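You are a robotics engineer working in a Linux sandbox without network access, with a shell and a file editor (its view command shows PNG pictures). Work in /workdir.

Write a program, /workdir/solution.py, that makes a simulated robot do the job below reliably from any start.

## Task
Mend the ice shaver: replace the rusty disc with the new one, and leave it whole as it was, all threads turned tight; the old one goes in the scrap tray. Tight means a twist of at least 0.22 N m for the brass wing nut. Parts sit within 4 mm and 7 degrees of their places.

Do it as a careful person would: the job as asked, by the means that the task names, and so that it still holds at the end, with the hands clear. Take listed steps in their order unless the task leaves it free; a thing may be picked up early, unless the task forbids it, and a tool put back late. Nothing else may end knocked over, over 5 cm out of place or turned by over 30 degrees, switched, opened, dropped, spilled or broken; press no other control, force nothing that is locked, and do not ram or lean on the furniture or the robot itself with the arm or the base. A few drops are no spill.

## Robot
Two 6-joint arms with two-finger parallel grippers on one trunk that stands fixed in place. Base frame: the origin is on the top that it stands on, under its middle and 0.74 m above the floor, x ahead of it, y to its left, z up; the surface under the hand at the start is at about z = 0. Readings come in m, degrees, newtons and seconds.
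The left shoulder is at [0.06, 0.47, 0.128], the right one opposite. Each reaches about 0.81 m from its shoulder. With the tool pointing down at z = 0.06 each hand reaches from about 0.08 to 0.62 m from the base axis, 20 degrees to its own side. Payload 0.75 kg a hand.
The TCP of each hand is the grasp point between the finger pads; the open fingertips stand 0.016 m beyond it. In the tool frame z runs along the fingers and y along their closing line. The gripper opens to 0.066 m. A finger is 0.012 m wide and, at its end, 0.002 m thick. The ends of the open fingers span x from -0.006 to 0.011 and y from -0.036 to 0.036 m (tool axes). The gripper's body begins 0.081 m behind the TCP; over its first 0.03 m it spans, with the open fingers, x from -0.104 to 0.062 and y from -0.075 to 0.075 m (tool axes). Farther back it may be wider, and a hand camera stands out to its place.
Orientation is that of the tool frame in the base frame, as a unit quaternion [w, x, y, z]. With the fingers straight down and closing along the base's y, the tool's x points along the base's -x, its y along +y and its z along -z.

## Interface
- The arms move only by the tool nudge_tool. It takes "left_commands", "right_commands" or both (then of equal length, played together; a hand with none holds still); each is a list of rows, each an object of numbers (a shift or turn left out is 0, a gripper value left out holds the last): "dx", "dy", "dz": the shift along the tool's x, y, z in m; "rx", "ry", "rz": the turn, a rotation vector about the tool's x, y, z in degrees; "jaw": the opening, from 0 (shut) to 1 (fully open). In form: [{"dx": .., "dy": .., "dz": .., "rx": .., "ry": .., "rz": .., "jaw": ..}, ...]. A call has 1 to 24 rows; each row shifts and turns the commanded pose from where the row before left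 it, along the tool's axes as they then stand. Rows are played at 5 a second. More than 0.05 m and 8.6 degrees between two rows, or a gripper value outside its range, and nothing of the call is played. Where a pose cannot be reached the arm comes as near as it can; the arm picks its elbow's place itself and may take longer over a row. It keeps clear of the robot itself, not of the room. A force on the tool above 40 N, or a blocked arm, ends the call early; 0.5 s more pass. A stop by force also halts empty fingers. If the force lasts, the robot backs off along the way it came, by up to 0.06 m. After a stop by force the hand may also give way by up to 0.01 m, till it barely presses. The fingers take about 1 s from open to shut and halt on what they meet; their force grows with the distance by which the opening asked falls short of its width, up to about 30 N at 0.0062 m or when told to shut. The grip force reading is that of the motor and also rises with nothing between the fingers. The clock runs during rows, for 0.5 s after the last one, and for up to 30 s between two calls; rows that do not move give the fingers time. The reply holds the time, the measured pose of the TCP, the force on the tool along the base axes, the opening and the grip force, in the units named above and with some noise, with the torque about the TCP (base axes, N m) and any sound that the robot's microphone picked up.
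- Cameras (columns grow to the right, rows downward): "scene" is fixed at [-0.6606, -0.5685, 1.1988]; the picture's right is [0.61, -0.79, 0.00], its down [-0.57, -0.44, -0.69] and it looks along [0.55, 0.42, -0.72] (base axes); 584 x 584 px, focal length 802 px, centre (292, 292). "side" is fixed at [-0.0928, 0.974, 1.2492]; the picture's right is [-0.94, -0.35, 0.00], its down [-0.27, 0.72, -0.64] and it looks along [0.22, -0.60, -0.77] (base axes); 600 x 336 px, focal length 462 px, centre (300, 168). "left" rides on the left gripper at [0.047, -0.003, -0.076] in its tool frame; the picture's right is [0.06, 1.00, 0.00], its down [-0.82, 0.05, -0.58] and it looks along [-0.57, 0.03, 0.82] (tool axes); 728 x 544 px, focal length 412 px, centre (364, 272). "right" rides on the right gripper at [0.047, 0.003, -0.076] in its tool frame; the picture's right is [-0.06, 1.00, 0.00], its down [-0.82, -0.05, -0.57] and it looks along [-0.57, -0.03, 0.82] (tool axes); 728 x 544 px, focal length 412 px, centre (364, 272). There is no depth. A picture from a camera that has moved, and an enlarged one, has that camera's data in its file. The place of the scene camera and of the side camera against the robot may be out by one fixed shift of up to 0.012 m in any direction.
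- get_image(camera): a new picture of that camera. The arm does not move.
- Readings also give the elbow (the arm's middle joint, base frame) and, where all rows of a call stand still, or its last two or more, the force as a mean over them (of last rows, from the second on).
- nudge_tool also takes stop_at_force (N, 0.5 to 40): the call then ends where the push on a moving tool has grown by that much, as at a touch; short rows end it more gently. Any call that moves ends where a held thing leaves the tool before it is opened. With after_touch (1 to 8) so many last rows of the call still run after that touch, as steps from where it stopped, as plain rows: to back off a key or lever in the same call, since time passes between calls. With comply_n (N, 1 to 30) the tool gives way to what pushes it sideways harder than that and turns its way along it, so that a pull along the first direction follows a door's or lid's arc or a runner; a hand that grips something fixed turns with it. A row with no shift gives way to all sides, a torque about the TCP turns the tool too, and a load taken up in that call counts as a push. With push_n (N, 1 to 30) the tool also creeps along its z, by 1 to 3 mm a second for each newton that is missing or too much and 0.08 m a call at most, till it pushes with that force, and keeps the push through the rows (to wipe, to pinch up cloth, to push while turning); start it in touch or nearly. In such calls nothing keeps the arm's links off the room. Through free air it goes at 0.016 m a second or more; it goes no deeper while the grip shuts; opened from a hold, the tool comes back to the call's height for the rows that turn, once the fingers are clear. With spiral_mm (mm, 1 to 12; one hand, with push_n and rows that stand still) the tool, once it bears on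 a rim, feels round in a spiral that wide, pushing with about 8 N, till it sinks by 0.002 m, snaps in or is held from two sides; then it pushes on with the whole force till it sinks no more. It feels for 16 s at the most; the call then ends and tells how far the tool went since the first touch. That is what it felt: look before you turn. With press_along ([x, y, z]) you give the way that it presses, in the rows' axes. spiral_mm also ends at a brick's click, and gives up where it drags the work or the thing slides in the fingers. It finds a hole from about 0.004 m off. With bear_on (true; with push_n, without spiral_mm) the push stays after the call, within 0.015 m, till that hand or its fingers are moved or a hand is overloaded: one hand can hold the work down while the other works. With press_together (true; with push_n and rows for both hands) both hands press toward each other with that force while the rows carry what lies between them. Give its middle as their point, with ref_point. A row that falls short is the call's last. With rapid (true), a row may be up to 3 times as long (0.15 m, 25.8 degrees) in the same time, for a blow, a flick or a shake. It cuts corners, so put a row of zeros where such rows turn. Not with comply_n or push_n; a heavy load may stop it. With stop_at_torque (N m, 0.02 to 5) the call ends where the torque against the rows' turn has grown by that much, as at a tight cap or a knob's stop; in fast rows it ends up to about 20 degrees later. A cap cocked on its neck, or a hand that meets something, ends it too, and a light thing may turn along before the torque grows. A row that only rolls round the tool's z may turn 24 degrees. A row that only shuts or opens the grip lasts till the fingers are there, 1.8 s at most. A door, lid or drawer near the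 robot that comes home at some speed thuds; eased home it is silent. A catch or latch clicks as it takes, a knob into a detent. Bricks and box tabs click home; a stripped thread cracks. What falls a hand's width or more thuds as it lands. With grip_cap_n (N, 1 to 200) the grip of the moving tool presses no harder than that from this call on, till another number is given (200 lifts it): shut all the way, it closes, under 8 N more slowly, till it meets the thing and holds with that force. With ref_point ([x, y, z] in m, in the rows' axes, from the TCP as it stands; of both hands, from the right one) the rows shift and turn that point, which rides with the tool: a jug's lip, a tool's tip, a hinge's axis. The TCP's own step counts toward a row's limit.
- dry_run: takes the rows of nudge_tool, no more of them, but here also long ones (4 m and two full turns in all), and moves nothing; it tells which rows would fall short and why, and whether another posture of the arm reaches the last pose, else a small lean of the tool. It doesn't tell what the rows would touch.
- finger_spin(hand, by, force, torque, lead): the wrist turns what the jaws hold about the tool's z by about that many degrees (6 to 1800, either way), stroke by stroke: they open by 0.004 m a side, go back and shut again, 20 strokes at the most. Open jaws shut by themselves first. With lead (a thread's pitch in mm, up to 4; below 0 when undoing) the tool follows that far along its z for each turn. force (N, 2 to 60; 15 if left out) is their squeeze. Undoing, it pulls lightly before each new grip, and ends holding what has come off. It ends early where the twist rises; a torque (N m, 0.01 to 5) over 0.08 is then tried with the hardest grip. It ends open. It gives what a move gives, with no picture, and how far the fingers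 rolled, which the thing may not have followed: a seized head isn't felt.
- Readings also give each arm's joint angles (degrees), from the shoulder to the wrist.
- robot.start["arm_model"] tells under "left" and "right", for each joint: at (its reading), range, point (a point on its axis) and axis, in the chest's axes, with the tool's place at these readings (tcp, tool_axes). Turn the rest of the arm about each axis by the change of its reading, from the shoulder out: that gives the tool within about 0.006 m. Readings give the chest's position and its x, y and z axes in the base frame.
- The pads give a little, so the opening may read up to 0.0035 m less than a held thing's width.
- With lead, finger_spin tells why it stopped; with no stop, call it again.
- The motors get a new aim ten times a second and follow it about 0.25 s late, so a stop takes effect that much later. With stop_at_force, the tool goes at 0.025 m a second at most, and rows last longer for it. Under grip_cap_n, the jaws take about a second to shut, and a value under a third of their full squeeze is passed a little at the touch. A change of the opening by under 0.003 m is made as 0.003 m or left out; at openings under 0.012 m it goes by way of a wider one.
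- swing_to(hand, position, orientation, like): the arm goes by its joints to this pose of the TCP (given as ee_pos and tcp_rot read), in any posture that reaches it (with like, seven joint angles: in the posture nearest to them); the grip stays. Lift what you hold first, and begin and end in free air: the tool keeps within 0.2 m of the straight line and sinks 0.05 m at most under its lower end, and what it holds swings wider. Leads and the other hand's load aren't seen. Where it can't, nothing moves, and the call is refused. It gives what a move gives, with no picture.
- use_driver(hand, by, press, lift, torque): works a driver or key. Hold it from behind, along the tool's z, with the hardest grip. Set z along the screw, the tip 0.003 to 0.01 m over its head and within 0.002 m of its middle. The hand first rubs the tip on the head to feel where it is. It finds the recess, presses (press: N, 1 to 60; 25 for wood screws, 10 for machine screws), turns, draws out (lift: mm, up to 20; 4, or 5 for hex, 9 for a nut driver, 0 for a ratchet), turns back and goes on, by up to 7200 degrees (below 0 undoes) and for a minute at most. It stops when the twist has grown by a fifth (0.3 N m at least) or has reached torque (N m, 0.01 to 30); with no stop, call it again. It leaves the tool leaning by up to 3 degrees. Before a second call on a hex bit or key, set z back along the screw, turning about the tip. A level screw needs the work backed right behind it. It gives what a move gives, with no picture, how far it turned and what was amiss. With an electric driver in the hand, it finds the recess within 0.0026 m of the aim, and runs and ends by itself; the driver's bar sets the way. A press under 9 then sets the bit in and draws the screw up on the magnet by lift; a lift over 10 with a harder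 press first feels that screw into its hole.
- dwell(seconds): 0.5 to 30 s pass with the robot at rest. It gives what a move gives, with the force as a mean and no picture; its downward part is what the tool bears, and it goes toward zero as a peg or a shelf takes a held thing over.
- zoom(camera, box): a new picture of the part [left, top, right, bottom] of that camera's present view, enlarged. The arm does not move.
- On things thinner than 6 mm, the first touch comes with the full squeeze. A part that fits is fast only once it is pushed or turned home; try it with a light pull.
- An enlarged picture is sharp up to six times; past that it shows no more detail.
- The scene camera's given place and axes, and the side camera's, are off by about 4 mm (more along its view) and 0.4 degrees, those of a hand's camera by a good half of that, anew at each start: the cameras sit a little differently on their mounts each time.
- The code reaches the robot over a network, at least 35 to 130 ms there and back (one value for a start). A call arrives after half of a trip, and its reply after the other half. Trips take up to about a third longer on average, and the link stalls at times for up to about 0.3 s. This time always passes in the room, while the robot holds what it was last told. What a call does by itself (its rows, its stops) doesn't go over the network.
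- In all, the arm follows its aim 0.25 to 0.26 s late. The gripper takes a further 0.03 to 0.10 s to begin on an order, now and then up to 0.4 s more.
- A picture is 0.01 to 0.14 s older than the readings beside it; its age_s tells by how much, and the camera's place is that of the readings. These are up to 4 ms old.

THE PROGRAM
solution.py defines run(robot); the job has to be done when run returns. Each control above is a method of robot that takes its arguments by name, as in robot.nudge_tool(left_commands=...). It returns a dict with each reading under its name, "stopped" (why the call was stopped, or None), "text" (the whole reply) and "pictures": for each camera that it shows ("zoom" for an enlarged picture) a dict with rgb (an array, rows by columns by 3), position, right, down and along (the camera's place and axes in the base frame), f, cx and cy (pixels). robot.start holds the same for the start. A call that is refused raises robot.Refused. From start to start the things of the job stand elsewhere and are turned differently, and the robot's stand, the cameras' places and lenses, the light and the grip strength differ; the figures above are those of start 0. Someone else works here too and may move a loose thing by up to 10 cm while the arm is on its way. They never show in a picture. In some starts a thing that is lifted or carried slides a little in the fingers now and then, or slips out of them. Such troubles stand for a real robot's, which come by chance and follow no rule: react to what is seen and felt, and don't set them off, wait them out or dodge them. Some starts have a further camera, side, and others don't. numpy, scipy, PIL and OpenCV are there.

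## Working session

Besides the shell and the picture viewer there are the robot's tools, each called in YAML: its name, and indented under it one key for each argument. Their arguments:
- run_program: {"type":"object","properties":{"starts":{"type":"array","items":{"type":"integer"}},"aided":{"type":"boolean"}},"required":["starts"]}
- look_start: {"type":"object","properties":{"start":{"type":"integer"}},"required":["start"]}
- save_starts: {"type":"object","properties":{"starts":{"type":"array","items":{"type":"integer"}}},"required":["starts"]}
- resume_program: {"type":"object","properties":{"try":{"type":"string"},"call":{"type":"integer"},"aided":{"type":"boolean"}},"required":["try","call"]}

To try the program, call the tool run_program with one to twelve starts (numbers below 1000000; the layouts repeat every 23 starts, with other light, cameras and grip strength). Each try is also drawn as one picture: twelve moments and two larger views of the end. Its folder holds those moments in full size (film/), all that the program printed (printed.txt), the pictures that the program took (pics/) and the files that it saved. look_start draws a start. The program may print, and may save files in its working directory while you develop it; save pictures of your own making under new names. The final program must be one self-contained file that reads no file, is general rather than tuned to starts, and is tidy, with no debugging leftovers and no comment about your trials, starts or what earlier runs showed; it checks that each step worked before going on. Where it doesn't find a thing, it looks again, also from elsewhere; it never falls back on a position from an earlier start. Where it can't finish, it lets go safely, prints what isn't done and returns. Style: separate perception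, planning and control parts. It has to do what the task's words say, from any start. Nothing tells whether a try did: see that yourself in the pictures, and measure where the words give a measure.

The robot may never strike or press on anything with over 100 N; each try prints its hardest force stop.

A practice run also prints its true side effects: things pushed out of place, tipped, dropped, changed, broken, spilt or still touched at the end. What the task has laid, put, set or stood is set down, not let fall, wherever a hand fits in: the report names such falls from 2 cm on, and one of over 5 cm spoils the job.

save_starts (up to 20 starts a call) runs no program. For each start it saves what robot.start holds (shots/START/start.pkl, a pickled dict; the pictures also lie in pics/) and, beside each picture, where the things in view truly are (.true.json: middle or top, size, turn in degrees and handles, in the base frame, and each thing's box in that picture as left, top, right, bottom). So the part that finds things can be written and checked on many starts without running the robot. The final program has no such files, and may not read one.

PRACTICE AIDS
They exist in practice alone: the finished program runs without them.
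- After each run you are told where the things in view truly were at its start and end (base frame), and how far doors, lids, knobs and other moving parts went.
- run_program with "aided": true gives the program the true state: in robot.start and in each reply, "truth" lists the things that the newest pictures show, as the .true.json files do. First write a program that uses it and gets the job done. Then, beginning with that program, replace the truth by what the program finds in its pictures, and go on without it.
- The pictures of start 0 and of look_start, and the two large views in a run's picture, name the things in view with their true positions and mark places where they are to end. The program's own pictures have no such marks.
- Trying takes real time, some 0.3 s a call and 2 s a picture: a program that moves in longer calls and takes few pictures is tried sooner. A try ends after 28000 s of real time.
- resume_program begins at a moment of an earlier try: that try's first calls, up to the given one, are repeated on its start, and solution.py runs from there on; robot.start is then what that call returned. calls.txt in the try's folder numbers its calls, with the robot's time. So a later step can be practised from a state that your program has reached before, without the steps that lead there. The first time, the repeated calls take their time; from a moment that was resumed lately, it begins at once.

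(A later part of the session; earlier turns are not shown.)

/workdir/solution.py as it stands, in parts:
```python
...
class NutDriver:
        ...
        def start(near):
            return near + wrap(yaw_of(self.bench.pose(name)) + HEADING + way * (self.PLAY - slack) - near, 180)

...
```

```bash
cd /workdir && cat src/80_job.py; cat src/00_head.py
```

```text
# =============================================================================
# The job
# =============================================================================

def views(*rows):
    return [pose(row[:3], down(*row[3:])) for row in rows]


# Poses from which each hand sees the shaver: x, y, z, heading and lean.
VIEWS = {"left": views((0.03, 0.13, 0.31, -80, 0), (0.10, 0.06, 0.28, -130, 0), (-0.03, 0.10, 0.29, -40, 0),
                       (0.12, 0.0, 0.27, -180, 0), (0.03, 0.17, 0.20, -100, 10), (0.0, 0.04, 0.29, -90, 0)),
         "right": views((0.16, -0.25, 0.27, 90, 0), (0.10, -0.18, 0.26, 115, 10), (0.12, -0.24, 0.15, 100, 35),
                        (0.17, -0.15, 0.16, 135, 35))}
WATCH, OVERHEAD = views((0.16, -0.30, 0.25, 118, 30), (0.0, 0.03, 0.29, -90, 0))


class Job:
    """The steps of the job.  Each can be begun again from whatever state a failure has left."""

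    TRIES = 7

    def __init__(self, robot):
        self.link, self.bench = Link(robot), Bench()
        self.left, self.right = self.link.arms
        self.eyes, self.planner = Eyes(self.link, self.bench), Planner(self.bench, self.link.arms)
        self.worker = Worker(self.bench, self.eyes, self.planner)
        self.driver = NutDriver(self.worker, self.left)

    def steps(self):
        steps = [("find the shaver", self.find_shaver), ("calibrate the hands", self.calibrate),
                 ("look over the table", self.survey)]
        steps += [(f"take off the {name}", partial(self.take_off, name)) for name in (*reversed(STACK), OLD_DISC)]
        steps += [(f"put the {OLD_DISC} in the {TRAY}", self.scrap)]
        steps += [(f"fit the {name}", partial(self.fasten if name in NUTS else self.put_on, name))
                  for name in (NEW_DISC, *STACK)]
        return steps + [("check the shaver", self.check)]

    def find_shaver(self):
        for _ in self.worker.tour(self.left):
            pictures = self.eyes.overview()
            if self.eyes.find_shaver(pictures):
                pictures = self.eyes.overview()
                self.eyes.discover(pictures, LEAFLET, np.array([0.3, 0.2, 0]))
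                self.eyes.discover(pictures, TRAY, self.right.foot)
                return
        raise Failure("the shaver is not to be found")

    def calibrate(self):
        self.worker.travel(self.right, WATCH)
        for arm in self.left, self.right:
            self.worker.travel(arm, VIEWS[arm.side][0])
            for width in (0.03, OPENING):
                arm.jaws(width)
                self.eyes.sight_fingers(arm)
            self.eyes.sight_shaver(arm)
            for _ in self.worker.visits(arm, VIEWS[arm.side][1:]):
                self.eyes.sight_shaver(arm)
            if len(arm.calibration.sightings) < 3:
                raise Failure(f"the {arm.side} hand does not see the shaver")
            self.worker.travel(arm, WATCH if arm is self.right else VIEWS[arm.side][0])

    def withdraw(self, arm):
        """Get a hand out of the other's way, leaving what it holds for that one."""
        if arm.load:
            self.worker.park(arm, taker=self.other(arm))
        self.worker.travel(arm, WATCH if arm is self.right else next(self.planner.lookouts(arm)))

    def other(self, arm):
        return self.right if arm is self.left else self.left

    def with_help(self, skill, arm, name):
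        """Use a skill on a part.  If it is out of reach, make room or have the other hand fetch it for the next try."""
        try:
            skill(arm, name)
        except NoWay:
            if not (arm.load or self.bench.in_shaver(name) or self.worker.make_room(arm, name)):
                self.eyes.watcher = None
                self.withdraw(arm)
                self.worker.pick(self.other(arm), name)
            raise

    def get_ready(self, name):
        """Have the right hand's camera watch the shaver, and look there first for a part that is lost."""
        if not self.eyes.watcher:
            self.withdraw(self.right)
            self.right.jaws(OPENING)
            if self.eyes.sight_shaver(self.right):
                self.eyes.watcher = self.right
        if name not in self.eyes.scene():
            self.left.jaws(OPENING)
            self.worker.travel(self.left, OVERHEAD)
            self.bench.put(name, PARTS[name].home)
            with suppress(Failure):
                self.worker.look(self.left, name)

    def survey(self):
        """Find the new disc, and where the table is free."""
        self.eyes.note_ground(self.eyes.overview())
        for _ in self.worker.tour(self.left):
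            picture = self.left.picture()
            for name in LEAFLET, NEW_DISC:
                self.eyes.discover([picture], name, self.left.foot)
            self.eyes.note_ground([picture])
        if NEW_DISC not in self.bench.bodies:
            raise Failure(f"the {NEW_DISC} is not to be found")

    def take_off(self, name):
        self.get_ready(name)
        if name in NUTS and self.bench.in_line(name):
            self.driver.unscrew(name)
        elif self.bench.in_shaver(name):
            self.worker.pick(self.left, name)
        elif not self.left.load:
            self.with_help(self.worker.hover, self.left, name)
        if self.left.load:
            self.worker.park(self.left, taker=self.right if name == OLD_DISC else None)

    def scrap(self):
        arm, worker, bench = self.right, self.worker, self.bench

        def binned():
            return OLD_DISC in bench.bodies and bench.in_tray(bench.pose(OLD_DISC))

        def over_tray(height):
            places = [raised(bench.resting(TRAY, bench.pose(TRAY)), height) @ pose(yaw=yaw) for yaw in (0, 180)]
            return min(places, key=lambda place: abs(arm.posture_for(place @ inverse(arm.load.pose))[5]))

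        self.eyes.watcher = None
        self.withdraw(self.left)
        if not arm.load:
            worker.find(arm, TRAY, lambda: [pose(position(bench.pose(TRAY)) + [0, -0.05, 0.16], down(90))])
            if binned() and self.eyes.locate(arm, OLD_DISC) and binned():
                return
            self.with_help(worker.pick, arm, OLD_DISC)
        worker.find(arm, TRAY, lambda: [over_tray(0.045) @ inverse(arm.load.pose)])
        self.eyes.check_load(arm)
        arm.settle(over_tray(0.035) @ inverse(arm.load.pose), across=2 * MM, along=3 * MM)
        worker.lay_down(arm, over_tray(TRAY_FLOOR))
        if not binned():
            raise Failure(f"the {OLD_DISC} does not lie in the {TRAY}")

    def seated(self, name):
        """Whether a part, as last measured, is at home in the shaver."""
        if not self.bench.in_shaver(name):
            return False
        part, frame = PARTS[name], self.bench.pose(name)
        miss = difference(frame, part.home)
        askew = name not in NUTS and abs(wrap(yaw_of(frame), min(part.period, 90))) > 6 and name != DRUM
        return norm(miss[:2]) < 3.3 * MM and abs(miss[2]) < 1.5 * MM and tilt_of(frame) < 4 and not askew

    def put_on(self, name):
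        self.get_ready(name)
        self.with_help(self.worker.fetch, self.left, name)
        self.worker.insert(self.left)
        if not self.seated(name):
            raise Failure(f"the {name} does not sit right")

    def fasten(self, name):
        self.get_ready(name)
        if self.bench.in_line(name):
            self.worker.straddle(self.left, name)
        else:
            self.with_help(self.worker.fetch, self.left, name)
            self.driver.start_thread()
        self.driver.run_down(name)
        self.driver.tighten(name)
        if not self.seated(name):
            self.driver.unscrew(name)
            raise Failure(f"the {name} jammed before it was down")

    def check(self):
        self.worker.travel(self.left, VIEWS["left"][0])
        self.eyes.measure(self.left, WHEEL)
        amiss = [name for name in (NEW_DISC, *STACK) if not self.seated(name)]
        if amiss:
            raise Failure(f"out of place: {', '.join(amiss)}")

    def back_off(self):
        """After a failure: stop pushing, take note of a lost part, and draw the working hands up."""
        for arm in self.link.arms:
            if arm is not self.eyes.watcher:
                self.worker.back_off(arm)

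    def attempt(self, step, afresh=False):
        for _ in range(self.TRIES):
            try:
                if afresh:
                    self.back_off()
                step()
                return True
            except Failure as failure:
                print(f"    {failure}")
                afresh = True
        return False

    def give_up(self):
        """Lay down whatever the hands hold, and draw them clear."""
        for arm in self.link.arms:
            for way in self.worker.park, self.worker.let_go:
                self.attempt(lambda: arm.load and way(arm), afresh=True)

    def do(self):
        steps = self.steps()
        for index, (title, step) in enumerate(steps):
            print(title)
            if not self.attempt(step):
                self.give_up()
                print("Not done: " + "; ".join(title for title, _ in steps[index:]))
                return
        print("Done.")


def run(robot):
    Job(robot).do()
"""Replace the rusty disc of a hand-cranked ice shaver.

The left hand takes the shaver apart, lays the parts out on the table, fits the
new disc and builds everything up again; the right hand bins the old disc.
The arms' readings are too coarse for these fits, so each grip and each fit is
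guided by the hand's camera: drawings of the parts are matched to its pictures.

Sections: geometry, drawings, perception, planning, control, the job.
Lengths are in metres, angles in degrees, and a pose is a 4 x 4 matrix.
"""
import copy
from collections import namedtuple
from contextlib import suppress
from dataclasses import dataclass
from functools import cache, partial
from itertools import islice, permutations, product

import cv2
import numpy as np
from scipy.spatial import ConvexHull
from scipy.spatial.transform import Rotation

MM = 0.001
UP = np.array([0.0, 0.0, 1.0])


class Failure(Exception):
    """A step did not work."""
```

```bash
cd /workdir && ls runs/040_start242 && head -c 1200 runs/040_start242/calls.txt; echo; tail -n 3 runs/040_start242/calls.txt | cut -c1-400; cat src/60_arm.py; cat build.py; ls exp dev
```

```text
calls.txt
film
film.png
pics
printed.txt
solution.py
1 0.1 s get_image
2 0.2 s get_image
3 1.7 s get_image
4 1.8 s get_image
5 8.3 s nudge_tool
6 10.5 s nudge_tool
7 11.3 s nudge_tool
8 15.9 s nudge_tool
9 16.7 s nudge_tool
10 18.1 s nudge_tool
11 18.1 s get_image
12 19.6 s nudge_tool
13 19.7 s get_image
14 19.8 s get_image
15 26.1 s nudge_tool
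16 26.8 s nudge_tool
17 26.9 s get_image
18 33.5 s nudge_tool
19 37.3 s nudge_tool
20 37.4 s get_image
21 44.1 s nudge_tool
22 49.4 s nudge_tool
23 51.8 s nudge_tool
24 51.9 s get_image
25 58.5 s nudge_tool
26 59.9 s nudge_tool
27 60.7 s nudge_tool
28 60.8 s get_image
29 62.3 s nudge_tool
30 66.5 s nudge_tool
31 66.6 s get_image
32 68.1 s nudge_tool
33 70.3 s nudge_tool
34 75.0 s nudge_tool
35 76.4 s nudge_tool
36 76.4 s get_image
37 77.9 s nudge_tool
38 77.9 s get_image
39 78.1 s get_image
40 81.3 s nudge_tool
41 81.4 s get_image
42 87.0 s nudge_tool
43 87.8 s nudge_tool
44 87.8 s get_image
45 89.7 s nudge_tool
46 93.9 s nudge_tool
47 93.9 s get_image
48 95.8 s nudge_tool
49 99.0 s nudge_tool
50 99.0 s get_image
51 99.1 s get_image
52 99.3 s get_image
53 101.5 s nudge_tool
54 103.8 s nudge_tool
55 103.9 s get_image
56 109.5 s nudge_tool
57 109.6 s get_image
58 115.2 s nudge_tool
59 115.3 s ge
1267 1541.6 s nudge_tool
1268 1541.7 s get_image
1269 1541.7 s zoom


# =============================================================================
# Control
# =============================================================================

ROW = ("dx", "dy", "dz", "rx", "ry", "rz")


class Stopped(Failure):
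    """The robot ended a move early."""


class Link:
    """Passes calls on to the robot, and each new reading to both arms."""

    def __init__(self, robot):
        self.robot, self.start = robot, robot.start
        self.arms = [Arm(self, side) for side in ("left", "right")]

    def nudge(self, side, rows, **options):
        """Play rows; returns the failure that ended them early, or None."""
        try:
            reply = self.robot.nudge_tool(**{f"{side}_commands": rows}, **options)
        except self.robot.Refused as refusal:
            raise Failure(f"a move was refused: {refusal}") from refusal
        for arm in self.arms:
            arm.read(reply)
        if reply["stopped"]:
            return Stopped(reply["stopped"])
        return NoWay(f"the {side} hand fell short") if "out of reach" in reply["text"] else None

    def picture(self, camera, box=None):
        if box is None:
            return self.robot.get_image(camera=camera)["pictures"][camera]
        return self.robot.zoom(camera=camera, box=[float(value) for value in box])["pictures"]["zoom"]


class Arm:
    """Moves one hand to true poses, making up for the joints' sag and friction.

    A joint stays put until its command leaves a dead band.  The arm keeps track of
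    the middle and the half width of each band, and commands to its edge to move.
    """

    TOUCH = 14  # N; more than the joints' friction accounts for

    def __init__(self, link, side):
        self.link, self.side = link, side
        self.chain = Chain(link.start["arm_model"][side], np.array(link.start["chest position"]))
        self.read(link.start)
        self.aim = self.joints
        mount = inverse(self.chain.tool(self.joints)) @ Picture(link.start["pictures"][side]).camera
        self.calibration = Calibration(self.chain, mount)
        self.anchor = np.eye(4)  # what the last sighting adds to the calibration, near where it was made
        self.middle, self.trend = np.zeros(6), np.zeros(6)
        self.band = np.array([0.16, 0.55, 0.36, 0.13, 0.2, 0.15])
        self.load, self.shut = None, False

    def read(self, reply):
        """Take in a reply; the pose that it gives sharpens its rounded joint angles."""
        w, x, y, z = reply[f"{self.side}_tcp_rot"]
        reading = pose(reply[f"{self.side}_ee_pos"], Rotation.from_quat([x, y, z, w]).as_matrix())
        joints = np.array(reply[f"{self.side}_joint angles"])[Chain.JOINTS]
        tool, points, axes = self.chain.links(joints)
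        matrix = WEIGHTS[:, None] * twists(points, axes, position(tool))
        miss = WEIGHTS * difference(reading, tool)
        self.joints = joints + np.linalg.solve(matrix.T @ matrix + np.eye(6), matrix.T @ miss)
        self.width = reply[f"{self.side}_grip_width"]
        self.support = reply[f"{self.side}_force"][2]
        self.twist = -reading[:3, 2] @ reply[f"{self.side}_wrist_torque"]

    def links(self, joints):
        tool, points, axes = self.calibration.links(joints)
        return self.anchor @ tool, apply(self.anchor, points), axes @ self.anchor[:3, :3].T

    @property
    def tool(self):
        return self.anchor @ self.calibration.tool(self.joints)

    @property
    def foot(self):
        return apply(self.calibration.stand, self.chain.points[0] * [1, 1, 0])

    @property
    def carried(self):
        """The pose of the held part."""
        return self.tool @ self.load.pose

    @property
    def empty(self):
        """Whether the jaws have shut on nothing."""
        return self.width < 0.8 * MM

    def take(self, name, frame):
        """Note where a held part is; the fingers square the spindle's flats better than a picture shows them."""
        if name == SPINDLE:
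            frame = frame @ pose(yaw=wrap(heading_of(self.tool) - yaw_of(frame), 90))
        self.load = Load(name, inverse(self.tool) @ frame)

    def bodies(self):
        tool, points, _ = self.links(self.joints)
        limbs = draw_limbs([points[1], points[2], points[4], apply(tool, [0, 0, -0.14])])
        bodies = hand_bodies(tool, self.width, self.load, self.side)
        return {**bodies, (self.side, "limbs"): Body(limbs, pose()),
                (self.side, "pedestal"): Body(PEDESTAL, pose(self.foot, self.calibration.stand[:3, :3]))}

    def sighted(self, camera, spread):
        """Take in where the hand's camera was found to be."""
        self.calibration.learn(self.joints, camera, spread)
        self.anchor = camera @ inverse(self.calibration.camera(self.joints))

    def picture(self, around=None, radius=None):
        """A picture of the hand's camera, enlarged on a ball round a point if one is given."""
        whole = Picture(self.link.start["pictures"][self.side], self.tool @ self.calibration.mount)
        if around is None:
            return Picture(self.link.picture(self.side), whole.camera)
        half = np.clip(whole.focal * radius / norm(around - whole.eye) / whole.size[1], 0.09, 0.5) * whole.size
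        middle = np.clip(whole.project(around), half, whole.size - half)
        return Picture(self.link.picture(self.side, np.r_[middle - half, middle + half]), whole.camera)

    def joints_for(self, goal, near):
        return solve_joints(self.links, goal, near, self.chain.limits)

    def posture_for(self, goal):
        """The joint angles for a pose anywhere, with the elbow up and the wrist's roll inside its range."""
        x, y, _ = (position(goal) - self.foot) @ self.calibration.stand[:3, :3]
        waist = -np.degrees(np.arctan2(y, x))
        joints = np.array([waist, 0, 90, 0, 90, heading_of(inverse(self.calibration.stand) @ goal) + waist])
        joints = solve_joints(self.links, goal, joints, self.chain.limits + np.outer([-1, 1], [0, 0, 0, 0, 0, 360]))
        return self.joints_for(goal, np.r_[joints[:5], wrap(joints[5])])

    def path_between(self, start, end, step=0.03):
        """Joint angles that move the tool along a straight line."""
        first, last = (position(self.links(joints)[0]) for joints in (start, end))
        count = int(max(norm(last - first) / step, np.abs(end - start).max() / 6.5)) + 1
        line = zip(np.linspace(first, last, count + 1)[1:-1], np.linspace(start, end, count + 1)[1:-1])
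        between = [self.joints_for(pose(spot, self.links(joints)[0][:3, :3]), joints) for spot, joints in line]
        return np.array([*between, end])

    def send(self, rows, aims, **options):
        """Play rows that lead to the given commands of the joints."""
        for first in range(0, len(rows), 24):
            failure = self.link.nudge(self.side, rows[first:first + 24], **options)
            if failure:
                self.aim, self.middle = self.joints, np.zeros(6)
                raise failure
            self.aim = aims[:first + 24][-1]

    def play(self, aims, jaw=None):
        """Command a series of joint angles, in rows that the robot accepts, and then perhaps the jaws."""
        series = [self.aim]
        for aim in aims:
            step = difference(self.chain.tool(aim), self.chain.tool(series[-1]))
            count = int(max(norm(step[:3]) / 0.04, norm(step[3:]) / 7.5)) + 1
            series += list(np.linspace(series[-1], aim, count + 1)[1:])
        poses = [self.chain.tool(joints) for joints in series]
        steps = [inverse(before) @ after for before, after in zip(poses, poses[1:])]
        rows = [dict(zip(ROW, [*position(step).tolist(), *turn_vector(step[:3, :3]).tolist()])) for step in steps]
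        self.send(rows + ([] if jaw is None else [{"jaw": jaw}]), series[1:])

    def follow(self, path, free=True):
        """Go along a path of joint angles; in free air, learn from where the joints come to rest."""
        before = self.joints
        steps = np.diff(np.vstack([before, path]), axis=0)
        trends = np.sign(steps) * (np.abs(steps) * len(path) > 0.05)
        aims = list(path + self.middle + trends * self.band)
        if len(path) > 1:
            aims.insert(0, before + self.middle + trends[0] * self.band)
        self.play(aims)
        trend = trends[-1]
        if free:
            lag = np.clip(path[-1] - self.joints, -2, 2) * (trend != 0)
            if np.abs(path[-1] - before).max() > 3:
                self.middle = self.middle + 0.85 * lag
            else:
                turned_back = trend * self.trend < 0
                self.band = np.clip(self.band + 0.2 * turned_back * trend * lag, 0.05, 1.2)
                self.middle = self.middle + np.where(turned_back, 0.35, 0.6) * lag
        self.trend = np.where(trend != 0, trend, self.trend)

    def move(self, goal, step=0.03, free=True):
        """Go straight to a pose nearby."""
        self.follow(self.path_between(self.joints, self.joints_for(goal, self.joints), step), free)

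    def settle(self, goal, across=0.6 * MM, along=1.0 * MM):
        """Correct the pose until it is within the given distances across and along the vertical."""
        for _ in range(10):
            miss = difference(goal, self.tool)
            if norm(miss[:2]) < across and abs(miss[2]) < along and norm(miss[3:]) < 0.7:
                return
            lean = miss[3:] * min(1, 0.25 / (norm(miss[3:]) + 1e-9))
            self.move(motion(np.r_[0, 0, 0, -lean], position(goal)) @ goal, step=0.01)
            if self.support > self.TOUCH and miss[2] < 0:
                raise Failure("the hand has come down on something")
        if norm(difference(goal, self.tool)[:3]) > 3 * MM:
            raise Failure("the hand does not come to rest where it should")

    def feel_to(self, goal, step):
        """Go straight up or down to a pose in short steps; False where something is in the way."""
        rise = height_of(goal) - height_of(self.tool)
        count, stall = int(abs(rise) / step) + 1, 0.0
        for left in np.linspace(rise, 0, count + 1)[1:]:
            before = height_of(self.tool)
            self.move(raised(goal, -left), free=False)
            shortfall = 1 - (height_of(self.tool) - before) * count / rise
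            stall = stall + shortfall * abs(rise) / count if shortfall > 0.4 else 0.0
            push = self.support if rise < 0 else -self.support - 8
            if push > self.TOUCH or stall > (3 * MM if push > 6.5 else 8 * MM):
                return False
        return True

    def roll(self, angle, **options):
        """Turn the hand about its fingers, anticlockwise as seen from above."""
        count = int(abs(angle) / 22.6) + 1
        aims = np.linspace(self.aim, self.aim + [0, 0, 0, 0, 0, angle], count + 1)[1:]
        self.send([{"rz": float(-angle / count)}] * count, aims, **options)
        self.trend[5] = np.sign(angle)

    def relax(self):
        """Stop pushing: command the middle of each dead band."""
        self.play([self.joints + self.middle])

    def jaws(self, width):
        """Stop pushing, and open or shut the fingers."""
        self.shut = width == 0
        self.play([self.joints + self.middle], jaw=float(np.clip(width / OPENING, 0, 1)))

    def steady_twist(self):
        """The torque against a clockwise turn, as the mean of a few readings."""
        readings = [self.twist]
        for _ in range(3):
            self.send([{}], [self.aim])
            readings.append(self.twist)
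        return float(np.mean(readings))
"""build.py final | dev [state.pkl [last step]]"""
import sys,glob
code=''.join(open(f).read() for f in sorted(glob.glob('/workdir/src/*.py')))
compile(code,'sol','exec')
open('/workdir/dev/sol.py','w').write(code)
if sys.argv[1]=='final': open('/workdir/solution.py','w').write(code)
else:
    state=sys.argv[2] if len(sys.argv)>2 and sys.argv[2]!='-' else None
    last=(int(sys.argv[3]) if sys.argv[3].isdigit() else sys.argv[3]) if len(sys.argv)>3 else 99
    open('/workdir/solution.py','w').write(f"import sys\nsys.path.insert(0,'/workdir/dev')\nimport harness\ndef run(robot):\n    harness.run(robot,{state!r},{last!r})\n")
print(len(code.splitlines()),'lines')
dev:
__pycache__
base.py
base2.py
bundle.py
fit1.py
floor.py
harness.py
keepout.pkl
kin.py
lib.py
lint.py
mc.py
mcn.py
model0.py
model1.py
plot.py
replay.py
rum.py
sink.py
sol.py
topview.py
tq.py
tr.py

exp:
askew.py
drop.py
e1.py
e2.py
e3.py
nut.py
prop.py
```

```bash
cd /workdir && cat dev/tq.py; cat dev/harness.py; cat exp/nut.py | head -50; awk 'NR>=880 && NR<=1269 {d=$2-p; p=$2; printf "%s:%.1f%s ", $1, d, substr($4,1,1)}' runs/040_start242/calls.txt
```

```text
import sys,glob,pickle,numpy as np,cv2
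sys.path.insert(0,'/workdir/dev')
import sol
from sol import *
def load(run,a=0,b=9999):
    d=glob.glob('/workdir/runs/'+run+'*')[0]; st=pickle.load(open(d+'/start.pkl','rb'))
    ch=Chain(st['arm_model']['left'],np.array(st['chest position']))
    R=[]
    for l in open(d+'/trace.txt'):
        p=l.split(); n=int(p[0])
        if a<=n<=b and p[2]=='l':
            v=np.array(p[4:-1],float); a0,a1,j0,j1,m,bd=v[:36].reshape(6,6); W=v[36:42]
            tool,pts,axes=ch.links(j1); M=twists(pts,axes,position(tool))
            tau=np.degrees(M[:3].T@W[:3])+M[3:].T@W[3:]
            R.append(np.r_[n,int(p[3]),a1-j1,-tau,j1-j0,m,float(p[1]),a1-a0,j1])
    return np.array(R)
if __name__=='__main__':
    im=np.full((1000,1800,3),255,np.uint8)
    for k,(run,a,b) in enumerate([('034_start206',124,260),('034_start204',1010,1140)]):
        R=load(run,a,b)
        for i,j in enumerate((1,2)):
            y0=125+250*(2*k+i); X=lambda n:((n-a)/(b-a)*1780+10).astype(int); Y=lambda v:(y0-v*55).astype(int)
            for g in(-2,-1,0,1,2): cv2.line(im,(0,y0-55*g),(1800,y0-55*g),(220,)*3 if g else (120,)*3)
            for x,y in zip(X(R[:,0]),Y(R[:,14+j].clip(-1,1))): cv2.line(im,(int(x),y0),(int(x),int(y)),(200,200,200),5)
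            for v,c in((R[:,2+j],(255,0,0)),(R[:,8+j]/4,(0,0,255)),(R[:,20+j],(0,160,0))):
                P=np.c_[X(R[:,0]),Y(v)].astype(np.int32); cv2.polylines(im,[P],False,c,1,cv2.LINE_AA)
                for p in P: cv2.circle(im,tuple(map(int,p)),2,c,-1)
    cv2.imwrite('/tmp/a.png',im)
import pickle,time,traceback,os,sys,functools
import numpy as np, cv2
import sol
from sol import *
np.set_printoptions(precision=1,suppress=True,linewidth=200,floatmode='fixed',sign=' ')
S6=np.repeat([1000,1],3)
class G: n=0; t=0; truth=[]; origin=None; pics=[]; depth=0; job=None; last=None; fits=[]; live=False; steps=[]
import builtins
def both(*a,**k):
    if G.live:
        with open('log.txt','a') as f: builtins.print(*a,file=f)
    if not G.live or not str(a[0]).startswith(('  [','==')): builtins.print('%d:'%G.n,*a,flush=True)
print=sol.print=both
def log(*a): print('  [%4d %5.0f]'%(G.n,G.t),*a)
class Wrap:
    def __init__(s,robot): s.r=robot; s.start=robot.start; s.Refused=robot.Refused
    def __getattr__(s,name):
        def f(**k):
            G.n+=1; r=getattr(s.r,name)(**k)
            G.t=r.get('time_s',G.t)
            if r.get('truth'): G.truth=r['truth']
            if name in('get_image','zoom'):
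                (c,p),=r['pictures'].items(); G.pics.append((G.n,c,{k:v for k,v in p.items() if k!='rgb'}))
            else: G.last=r
            tx=r.get('text','')
            if r.get('stopped'): log('STOPPED',r['stopped'],'|',tx[:300].replace('\n',' / '))
            elif any(w in tx for w in('sound','thud','click','crack','short','reach')): log('TEXT',[l for l in tx.split('\n') if any(w in l for w in('sound','thud','click','crack','short','reach'))])
            return r
        return f
sol.Link.__getstate__=lambda s:{k:v for k,v in s.__dict__.items() if k not in('robot','start')}
def fmt(P): return '(%.1f %.1f %.1f y%.1f t%.1f)'%(*(P[:3,3]*1000),yaw_of(P),tilt_of(P))
def fmtT(T): return '(%.1f %.1f %.1f h%.1f t%.1f)'%(*(T[:3,3]*1000),heading_of(T),180-tilt_of(T))
TN={WHEEL:'hand wheel',NUTS[0]:'brass wing nut',NUTS[1]:'brass wing nut',LEAFLET:'shaver leaflet'}
def true(name,P):
    ts=[t for t in G.truth if t['name']==TN.get(name,name)]
    if not ts or G.origin is None: return ''
    t=min(ts,key=lambda t:norm(np.array(t['centre'])-G.origin-P[:3,3]))
    c=(np.array(t['centre'])-G.origin)*1000; z=t['foot_top_z'][0]*1000
    me=corners_of([Body(PARTS[name].solids,P)]); mc=apply(P,centre_of(Body(PARTS[name].solids,pose())))*1000
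    return 'true(%.0f %.0f %.0f y%.0f t%d) err(%.1f %.1f %.1f y%.0f)'%(c[0],c[1],z,wrap(t['yaw']+90),t['tilt'],*(mc-c),wrap(yaw_of(P)-t['yaw']-90,PARTS[name].period))
_fit=sol.fit
def fit_(pictures,scene,names,movers,reach=6.0):
    r=_fit(pictures,scene,names,movers,reach); G.fits.append((pictures,dict(scene),names,movers,reach,r)); return r
sol.fit=fit_
def short(n): return n[0][0]+str(n[1]) if isinstance(n,tuple) else n.split()[-1][:5] if n not in NUTS else n[0]+'nut'
def sup(r): return ' '.join('%s %.2f/%d'%(short(n),*s) for n,s in r.items())
def eyes(name):
    f=getattr(sol.Eyes,name)
    @functools.wraps(f)
    def g(s,*a):
        top=G.depth==0; G.depth+=1; n0=G.n; t0=time.process_time()
        if top:
            G.fits=[]; pics=G.pics; G.pics=[]
            blob=pickle.dumps((s,name,a)) if G.live else None
            arm=a[0] if isinstance(a[0],sol.Arm) else None; T0=arm and arm.tool; W0=s.watcher and s.watcher.tool
        r='FAIL'
        try: r=f(s,*a); return r
        finally:
            G.depth-=1
            if top:
                if blob:
                    os.makedirs('snaps',exist_ok=True); G.k=getattr(G,'k',0)+1
                    pickle.dump((blob,G.pics,G.truth,G.origin),open('snaps/%04d_%03d_%s.pkl'%(n0+1,G.k,name),'wb'))
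                nm=next((x for x in a if isinstance(x,str)),arm and arm.load and arm.load.name)
                sc=s.scene(); out=[name,arm.side[0] if arm else '',nm or '',(fmt(r) if name=='spot' else '') if isinstance(r,np.ndarray) else '' if r is None else r]
                if nm in sc: out+=[fmt(sc[nm].pose),true(nm,sc[nm].pose)]
                if arm and arm.load: out+=['grip',fmtT(inverse(arm.load.pose))]
                if name in('measure','sight_shaver'): out+=['dT',difference(arm.tool,T0)*S6]
                if name=='measure' and W0 is not None: out+=['dW',difference(s.watcher.tool,W0)[:3]*1000]
                if name=='sight_fingers': out+=[arm.calibration.mount[:3,3]*1000]
                if name=='find_shaver': out+=[fmt(inverse(s.link.arms[0].calibration.stand))]
                fs=G.fits
                if len(fs)>30: out+=['|',' '.join('%.2f'%overall(x[5].values()).share for x in fs[:5]),'RUMMAGE best %.2f/%d'%max(overall(x[5].values()) for x in fs[5:])]
                elif len(fs)>4: out+=['|',' '.join('%.2f'%overall(x[5].values()).share for x in fs),'/%d'%overall(fs[-1][5].values()).count]
                else: out+=['|',' ; '.join(sup(x[5]) for x in fs)]
                log(*out,'%.1fs'%(time.process_time()-t0))
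    setattr(sol.Eyes,name,g)
for n in('find_shaver','sight_fingers','sight_shaver','spot','locate','check_load','measure'): eyes(n)
def traced(cls,name,say):
    f=getattr(cls,name)
    @functools.wraps(f)
    def g(s,*a,**k):
        n0=G.n; t0=time.process_time(); r='FAIL'; G.steps0=len(G.steps)
        try: r=f(s,*a,**k); return r
        finally:
            m=say(s,a,r,G.n-n0,time.process_time()-t0)
            if m: log(name,m)
    setattr(cls,name,g)
def force(arm): return 'F%s'%np.array(G.last[arm.side+'_force'])
traced(sol.Arm,'settle',lambda s,a,r,n,t:n and '%d %s'%(n,difference(a[0],s.tool)*S6))
traced(sol.Arm,'move',lambda s,a,r,n,t:G.steps.append(np.r_[difference(a[0],s.tool)[:3]*1000,G.last[s.side+'_force'][2]]))
traced(sol.Arm,'feel_to',lambda s,a,r,n,t:'%s %s %s lagz %s Fz %s xy %s'%(r,fmtT(s.tool),force(s),np.array(G.steps[-n:])[:,2],np.array(G.steps[-n:])[:,3],np.array(G.steps[-1][:2])))
traced(sol.Arm,'jaws',lambda s,a,r,n,t:a[0]==0 and '%.1f %s %s'%(s.width*1000,fmtT(s.tool),force(s)))
traced(sol.Arm,'roll',lambda s,a,r,n,t:'%.0f %s tw %.2f lag %.2f w %.1f %s'%(a[0],fmtT(s.tool),s.twist,(s.joints-s.aim)[5],s.width*1000,force(s)))
traced(sol.Arm,'steady_twist',lambda s,a,r,n,t:'%.3f'%r)
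traced(sol.Worker,'travel',lambda s,a,r,n,t:'%s %s %d calls miss %s %.1fs'%(a[0].side[0],fmtT(a[1]),n,difference(a[1],a[0].tool)*S6,t))
traced(sol.Planner,'parking',lambda s,a,r,n,t:'%s %.1fs'%(fmt(r) if isinstance(r,np.ndarray) else r,t))
traced(sol.NutDriver,'yields',lambda s,a,r,n,t:'%s %s %s'%(r,fmtT(s.arm.tool),force(s.arm)))
_send=sol.Arm.send
def send_(s,rows,aims,**k):
    j0=s.joints; a0=s.aim
    try: return _send(s,rows,aims,**k)
    finally:
        with open('trace.txt','a') as f:
            f.write('%d %.2f %s %d '%(G.n,G.t,s.side[0],len(rows))+' '.join('%.3f'%v for v in np.r_[a0,s.aim,j0,s.joints,s.middle,s.band,G.last[s.side+'_force'],G.last[s.side+'_wrist_torque']])+' '+(s.load.name.replace(' ','_') if s.load else '-')+'\n')
sol.Arm.send=send_
def run(robot,state,last):
    G.live=True
    w=Wrap(robot); first=0
    if state:
        job,first,G.n,G.origin,start=pickle.load(open(state,'rb')); job.link.robot=w; job.link.start=start
        for a in job.link.arms: a.read(robot.start); a.__dict__.setdefault('shut',False)
        job.planner.__dict__.setdefault('shunned',[]); job.eyes.__dict__.setdefault('random',np.random.default_rng(0))
        for n,b in job.bench.bodies.items():
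            if n in PARTS: job.bench.put(n,b.pose)
    else:
        job=Job(w)
        G.truth=robot.start.get('truth',[])
        c=[t for t in G.truth if t['name']=='cross bar']
        if c: G.origin=np.array([*np.round(c[0]['centre'][:2],2),0])
    pickle.dump(job.link.start,open('start.pkl','wb'))
    if isinstance(last,str):
        try: exec(open(last).read(),{**globals(),'job':job})
        except Exception: print(traceback.format_exc())
        return
    steps=job.steps(); t0=time.time()
    try:
        for i,(title,step) in enumerate(steps):
            if i<first: continue
            pickle.dump((job,i,G.n,G.origin,job.link.start),open('state_%d.pkl'%i,'wb'))
            print('== %d %s (call %d, %.0f s real)'%(i,title,G.n,time.time()-t0),flush=True)
            if i>last: return
            if not job.attempt(step):
                print('NOT DONE'); job.give_up(); return
        print('DONE (call %d, %.0f s real, cpu %.0f)'%(G.n,time.time()-t0,time.process_time()))
    except Exception: print(traceback.format_exc())
# practice experiment: let a nut fall near the table again and again, and fetch it
import re
start=int(re.search(r'start(\d+)',os.getcwd()).group(1)); rng=np.random.default_rng(start+globals().get('SEED',0))
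name=NUTS[1]; arm=job.left; w=job.worker
job.eyes.__dict__.setdefault('turns',{})
def f():
    job.watch(); job.with_help(w.fetch,arm,name)
def nut_truth():
    for cam in ('left','scene'):
        job.link.picture(cam)
        ts=[t for t in G.truth if t['name']=='brass wing nut' and t['centre'][2]<.16]
        if ts: t=ts[0]; return '%s tilt %d yaw %d'%((np.array(t['centre'])-G.origin)*1000,t['tilt'],wrap(t['yaw']+90))
for k in range(7):
    n0=G.n; t0=time.time()
    ok=job.attempt(f); print('FETCH',ok,G.n-n0,'calls %.0f s'%(time.time()-t0), arm.load and fmtT(inverse(arm.load.pose)))
    if not ok: break
    pickle.dump((job,5,G.n,G.origin,job.link.start),open('held_%d.pkl'%k,'wb'))
    place=job.planner.parking(arm,arm)
    for _ in range(50):
        goal=pose(position(place)+[0,0,rng.uniform(.07,.10)],down(heading_of(place@inverse(arm.load.pose))+rng.uniform(-40,40),rng.uniform(20,40))@turn([rng.choice([-1,1])*rng.uniform(20,35),0,0]))
        if job.planner.fits(arm,[goal],job.planner.relief(arm),empty_underside(OPENING),.02): break
    w.travel(arm,goal); arm.jaws(.05); arm.jaws(0); job.link.robot.dwell(seconds=1); job.back_off()
    print('DROP at',fmtT(goal),'->',nut_truth())
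    pickle.dump((job,5,G.n,G.origin,job.link.start),open('dropped_%d.pkl'%k,'wb'))
880:1114.3n 881:0.8n 882:0.8n 883:1.5n 884:2.2n 885:0.1g 886:0.1z 887:2.7n 888:0.8n 889:0.8n 890:0.9n 891:1.6n 892:2.3n 893:1.4n 894:2.4n 895:1.5n 896:2.4n 897:1.4n 898:2.4n 899:1.6n 900:2.4n 901:1.4n 902:2.4n 903:1.6n 904:2.8n 905:1.4n 906:2.3n 907:0.1g 908:0.1z 909:1.4n 910:0.8n 911:0.8n 912:1.6n 913:2.4n 914:1.5n 915:2.4n 916:0.8n 917:0.8n 918:1.5n 919:2.5n 920:1.4n 921:2.3n 922:0.8n 923:1.4n 924:2.8n 925:1.5n 926:2.4n 927:0.8n 928:1.6n 929:2.9n 930:1.6n 931:2.3n 932:0.1g 933:0.1z 934:1.3n 935:0.8n 936:0.8n 937:1.6n 938:2.3n 939:2.0n 940:2.5n 941:0.1g 942:0.1z 943:1.3n 944:0.8n 945:0.8n 946:0.8n 947:0.7n 948:0.8n 949:0.8n 950:1.5n 951:0.8n 952:0.8n 953:0.8n 954:0.7n 955:0.8n 956:0.8n 957:0.8n 958:0.8n 959:0.7n 960:0.8n 961:0.8n 962:0.8n 963:0.7n 964:0.8n 965:0.8n 966:1.6n 967:0.8n 968:0.1g 969:0.1z 970:1.5n 971:0.7n 972:1.0n 973:0.7n 974:0.8n 975:0.8n 976:0.8n 977:1.7n 978:0.8n 979:0.8n 980:0.8n 981:0.8n 982:0.8n 983:0.9n 984:0.8n 985:0.8n 986:0.8n 987:0.7n 988:0.8n 989:0.8n 990:0.8n 991:0.7n 992:1.2n 993:1.8n 994:0.0g 995:0.1z 996:6.9n 997:1.3n 998:1.3n 999:0.1g 1000:1.4n 1001:2.0n 1002:0.8n 1003:0.0g 1004:1.1n 1005:0.8n 1006:0.8n 1007:0.7n 1008:0.8n 1009:0.8n 1010:0.7n 1011:0.8n 1012:0.8n 1013:1.4n 1014:1.9n 1015:0.1g 1016:1.8n 1017:5.4n 1018:5.5n 1019:2.9n 1020:2.3n 1021:0.8n 1022:0.1g 1023:0.1z 1024:2.0n 1025:0.8n 1026:0.0g 1027:0.1z 1028:1.6n 1029:0.8n 1030:0.8n 1031:0.8n 1032:0.7n 1033:0.8n 1034:0.8n 1035:0.8n 1036:0.7n 1037:0.8n 1038:0.8n 1039:0.8n 1040:0.8n 1041:0.7n 1042:0.8n 1043:0.8n 1044:0.8n 1045:0.7n 1046:0.8n 1047:2.2n 1048:0.8n 1049:0.8n 1050:1.3n 1051:2.2n 1052:0.1g 1053:0.0z 1054:1.7n 1055:0.8n 1056:0.7n 1057:0.8n 1058:0.8n 1059:0.8n 1060:1.5n 1061:2.3n 1062:1.4n 1063:2.4n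 1064:0.7n 1065:0.8n 1066:0.8n 1067:1.5n 1068:2.4n 1069:1.4n 1070:2.4n 1071:1.5n 1072:2.4n 1073:1.4n 1074:2.5n 1075:0.7n 1076:0.8n 1077:0.8n 1078:0.8n 1079:0.8n 1080:1.5n 1081:2.4n 1082:1.4n 1083:2.4n 1084:0.0g 1085:0.1z 1086:1.8n 1087:1.5n 1088:2.4n 1089:1.4n 1090:2.4n 1091:0.8n 1092:0.7n 1093:0.8n 1094:0.8n 1095:1.6n 1096:2.3n 1097:1.6n 1098:2.4n 1099:0.8n 1100:1.5n 1101:2.4n 1102:1.6n 1103:2.4n 1104:0.8n 1105:0.7n 1106:1.0n 1107:0.8n 1108:0.8n 1109:0.7n 1110:0.8n 1111:0.8n 1112:0.8n 1113:0.8n 1114:1.5n 1115:2.5n 1116:1.4n 1117:2.3n 1118:0.1g 1119:0.1z 1120:1.6n 1121:0.8n 1122:1.6n 1123:2.3n 1124:1.4n 1125:2.4n 1126:0.1g 1127:0.0z 1128:1.6n 1129:0.8n 1130:0.8n 1131:0.7n 1132:0.8n 1133:0.9n 1134:0.8n 1135:0.7n 1136:0.8n 1137:1.6n 1138:0.7n 1139:0.8n 1140:0.8n 1141:0.8n 1142:0.7n 1143:0.8n 1144:0.8n 1145:0.8n 1146:0.7n 1147:0.8n 1148:0.9n 1149:0.8n 1150:0.7n 1151:0.9n 1152:0.8n 1153:0.8n 1154:0.7n 1155:0.8n 1156:1.4n 1157:0.8n 1158:0.7n 1159:0.1g 1160:0.1z 1161:1.6n 1162:0.8n 1163:0.9n 1164:1.0n 1165:0.8n 1166:0.8n 1167:0.8n 1168:0.7n 1169:1.6n 1170:0.8n 1171:0.7n 1172:0.8n 1173:0.8n 1174:0.8n 1175:0.7n 1176:0.9n 1177:0.8n 1178:0.7n 1179:0.8n 1180:0.8n 1181:0.7n 1182:0.8n 1183:0.8n 1184:1.1n 1185:2.0n 1186:0.1g 1187:0.1z 1188:5.8n 1189:0.7n 1190:0.1g 1191:1.5n 1192:2.0n 1193:0.8n 1194:0.1g 1195:1.0n 1196:0.8n 1197:0.7n 1198:0.8n 1199:0.8n 1200:0.8n 1201:1.3n 1202:1.8n 1203:0.1g 1204:1.8n 1205:3.9n 1206:0.8n 1207:0.1g 1208:0.1z 1209:1.9n 1210:0.8n 1211:0.1g 1212:0.1z 1213:1.6n 1214:0.7n 1215:0.8n 1216:0.8n 1217:0.7n 1218:0.8n 1219:0.8n 1220:0.8n 1221:0.7n 1222:0.8n 1223:0.8n 1224:0.8n 1225:0.7n 1226:0.8n 1227:0.8n 1228:0.8n 1229:0.7n 1230:0.8n 1231:0.1g 1232:0.1z 1233:1.6n 1234:0.8n 1235:0.9n 1236:0.7n 1237:0.8n 1238:0.1g 1239:0.1z 1240:1.6n 1241:0.8n 1242:0.8n 1243:0.7n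 1244:0.8n 1245:0.8n 1246:0.8n 1247:0.7n 1248:0.8n 1249:0.8n 1250:0.8n 1251:0.8n 1252:0.7n 1253:0.9n 1254:0.8n 1255:0.8n 1256:0.7n 1257:0.8n 1258:1.0n 1259:0.8n 1260:0.0g 1261:0.1z 1262:2.0n 1263:2.0n 1264:0.1g 1265:0.1z 1266:1.7n 1267:2.6n 1268:0.1g 1269:0.0z 
```

```bash
cd /workdir && cat > exp/breakaway.py <<'EOF'
import numpy as np
from scipy.spatial.transform import Rotation
def run(robot):
    def tw(r):
        w,x,y,z=r['left_tcp_rot']; R=Rotation.from_quat([x,y,z,w]).as_matrix()
        return -R[:,2]@np.array(r['left_wrist_torque'])
    def go(rows):
        return robot.nudge_tool(left_commands=rows)
    def steady():
        r=go([{}]*8); return '%.0f:%.2f'%(r['left_joint angles'][6],tw(r))
    print('width',robot.start['left_grip_width'],'held at the end of tightening (roll:twist)',steady(),steady())
    out=[]
    for k in range(34):
        go([{'rz':-4.0}]); out.append(steady())
    print('undoing',' '.join(out))
    go([{'jaw':0.85}]); go([{}]*3)
    for way in (4.0,-4.0):
        out=[]
        for k in range(4):
            go([{'rz':way}]); out.append(steady())
        print('fingers open, rz',way,' '.join(out))
EOF
cp exp/breakaway.py solution.py
for s in 243 245; do echo; echo $s; awk '{d=$2-p; p=$2; if (NR>=800 && NR<=960) printf "%s:%.1f%s ", $1, d, substr($4,1,1)}' runs/040_start$s/calls.txt; done
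```

```text
243
800:0.8n 801:0.8n 802:0.7n 803:0.8n 804:1.0n 805:2.3n 806:0.8n 807:0.8n 808:1.5n 809:2.3n 810:0.1g 811:0.1z 812:2.5n 813:1.5n 814:2.4n 815:1.4n 816:2.4n 817:1.6n 818:2.4n 819:1.5n 820:2.4n 821:1.6n 822:2.4n 823:1.8n 824:2.5n 825:0.8n 826:0.8n 827:0.8n 828:1.6n 829:2.6n 830:1.4n 831:2.5n 832:0.1g 833:0.1z 834:1.4n 835:1.6n 836:2.4n 837:1.4n 838:2.4n 839:1.6n 840:2.4n 841:1.4n 842:2.4n 843:0.8n 844:1.5n 845:2.4n 846:1.6n 847:2.4n 848:0.8n 849:0.8n 850:0.8n 851:0.7n 852:0.8n 853:1.6n 854:2.4n 855:1.4n 856:2.4n 857:0.1g 858:0.0z 859:1.5n 860:1.6n 861:2.4n 862:1.5n 863:2.5n 864:0.1g 865:0.1z 866:1.4n 867:0.8n 868:0.8n 869:0.8n 870:0.8n 871:0.7n 872:1.6n 873:0.8n 874:0.8n 875:0.8n 876:0.8n 877:0.7n 878:0.8n 879:0.8n 880:0.8n 881:0.8n 882:0.8n 883:0.8n 884:0.7n 885:0.8n 886:1.4n 887:0.8n 888:0.0g 889:0.1z 890:1.5n 891:0.8n 892:0.8n 893:0.8n 894:0.7n 895:0.8n 896:0.8n 897:1.6n 898:0.8n 899:0.8n 900:0.7n 901:0.8n 902:0.8n 903:0.8n 904:0.8n 905:0.8n 906:0.8n 907:0.8n 908:0.8n 909:0.7n 910:0.8n 911:1.2n 912:1.8n 913:0.1g 914:0.1z 915:6.7n 916:1.6n 917:1.2n 918:0.1g 919:1.3n 920:2.1n 921:0.8n 922:0.1g 923:1.0n 924:0.8n 925:0.8n 926:0.7n 927:0.8n 928:0.8n 929:1.2n 930:1.8n 931:0.1g 932:1.8n 933:5.4n 934:5.4n 935:3.5n 936:2.3n 937:0.9n 938:0.1g 939:0.1z 940:1.9n 941:0.8n 942:0.8n 943:0.8n 944:0.0g 945:0.1z 946:1.5n 947:0.8n 948:0.8n 949:0.8n 950:0.8n 951:0.8n 952:0.7n 953:0.8n 954:0.8n 955:0.8n 956:0.8n 957:2.1n 958:0.8n 959:0.8n 960:1.6n 
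245
800:1.5n 801:2.4n 802:1.4n 803:2.5n 804:1.6n 805:2.4n 806:1.4n 807:2.5n 808:0.1g 809:0.1z 810:1.4n 811:0.7n 812:1.6n 813:2.4n 814:1.4n 815:2.3n 816:0.1g 817:0.1z 818:1.4n 819:0.8n 820:0.7n 821:0.8n 822:1.6n 823:2.0n 824:1.3n 825:0.8n 826:0.1g 827:0.1z 828:1.4n 829:0.8n 830:0.9n 831:0.7n 832:0.8n 833:0.8n 834:0.8n 835:0.7n 836:0.8n 837:1.6n 838:0.8n 839:0.7n 840:0.8n 841:0.8n 842:1.3n 843:0.9n 844:0.1g 845:0.1z 846:1.4n 847:0.7n 848:0.8n 849:0.8n 850:0.8n 851:0.7n 852:0.9n 853:0.8n 854:0.8n 855:0.7n 856:1.4n 857:0.9n 858:0.8n 859:0.8n 860:0.8n 861:0.8n 862:0.7n 863:0.8n 864:0.8n 865:1.1n 866:1.8n 867:0.1g 868:0.1z 869:16.8n 870:1.1n 871:0.1g 872:1.3n 873:2.0n 874:0.8n 875:0.1g 876:1.1n 877:0.7n 878:0.8n 879:0.8n 880:0.8n 881:1.3n 882:1.8n 883:0.1g 884:1.8n 885:5.4n 886:5.4n 887:3.4n 888:2.2n 889:0.8n 890:0.1g 891:0.0z 892:1.9n 893:0.8n 894:0.1g 895:0.1z 896:1.5n 897:0.7n 898:0.8n 899:0.8n 900:0.8n 901:0.7n 902:0.8n 903:2.2n 904:0.7n 905:0.8n 906:1.4n 907:2.2n 908:0.0g 909:0.1z 910:1.5n 911:0.8n 912:0.7n 913:0.8n 914:1.6n 915:2.1n 916:1.6n 917:2.4n 918:0.8n 919:1.5n 920:2.4n 921:1.4n 922:2.4n 923:0.7n 924:0.8n 925:0.8n 926:0.8n 927:0.8n 928:0.8n 929:0.8n 930:0.8n 931:0.8n 932:1.6n 933:2.4n 934:1.4n 935:2.3n 936:0.8n 937:0.8n 938:0.7n 939:1.6n 940:2.4n 941:1.4n 942:2.3n 943:0.1g 944:0.1z 945:1.5n 946:0.8n 947:1.6n 948:2.4n 949:1.5n 950:2.4n 951:0.8n 952:0.8n 953:1.5n 954:2.4n 955:1.4n 956:2.4n 957:0.7n 958:1.6n 959:2.4n 960:1.5n 
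```

resume_program:
  try: "040_start242"
  call: 991

```text
start 242: the program ran to its end; ended at 1379 s after 88 calls; force stops 0; side effects: none; picture: runs/041_start242/film.png
truly, at the start (base frame, m): new disc middle [0.201, 0.264, 0.009], turned -60.0 degrees; ice drum middle [0.13, 0.1, 0.112], turned -90.0 degrees; press spindle middle [0.13, 0.1, 0.146], turned -90.0 degrees; cross bar middle [0.13, 0.1, 0.163], turned -90.0 degrees; hand wheel middle [0.13, 0.099, 0.206], turned -90.0 degrees; brass wing nut middle [0.13, 0.178, 0.174], turned -90.0 degrees; brass wing nut middle [0.13, 0.022, 0.173], turned -90.0 degrees; rusty disc middle [0.13, 0.1, 0.091], turned -90.0 degrees; shave tray top [0.21, -0.27, 0.004], turned -90.0 degrees; shaver leaflet middle [0.513, 0.399, 0.133], turned -91.0 degrees; scrap tray middle [0.21, -0.27, 0.011], turned -90.0 degrees
truly, at the end (base frame, m): new disc middle [0.131, 0.099, 0.091], turned -90.0 degrees; ice drum middle [0.13, 0.1, 0.112], turned -90.0 degrees; press spindle middle [0.13, 0.101, 0.146], turned -90.0 degrees; cross bar middle [0.13, 0.1, 0.163], turned -90.0 degrees; hand wheel middle [0.33, 0.201, 0.021], turned -90.0 degrees; brass wing nut middle [0.13, 0.178, 0.174], turned 52.0 degrees; brass wing nut middle [0.294, 0.118, 0.012], turned -112.0 degrees; rusty disc middle [0.211, -0.269, 0.013], turned 90.0 degrees; shave tray top [0.21, -0.27, 0.004], turned -90.0 degrees; scrap tray middle [0.21, -0.27, 0.011], turned -90.0 degrees; shaver leaflet middle [0.513, 0.399, 0.133], turned -91.0 degrees
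width 0.0158 held at the end of tightening (roll:twist) 18:0.34 18:0.30
undoing 20:0.02 24:0.04 29:0.03 32:-0.02 35:-0.21 38:-0.26 43:-0.26 47:-0.24 52:-0.15 55:-0.14 60:-0.10 64:-0.06 68:-0.01 72:0.06 77:0.07 80:-0.10 83:-0.22 87:-0.23 91:-0.21 95:-0.17 100:-0.09 104:-0.05 108:-0.06 112:-0.04 116:-0.06 120:-0.08 124:-0.11 128:-0.03 132:-0.04 136:0.01 140:-0.08 144:-0.10 148:-0.05 152:-0.06
fingers open, rz 4.0 149:-0.00 144:0.03 141:0.04 137:0.02
fingers open, rz -4.0 140:-0.00 144:0.00 148:-0.01 152:-0.02
```

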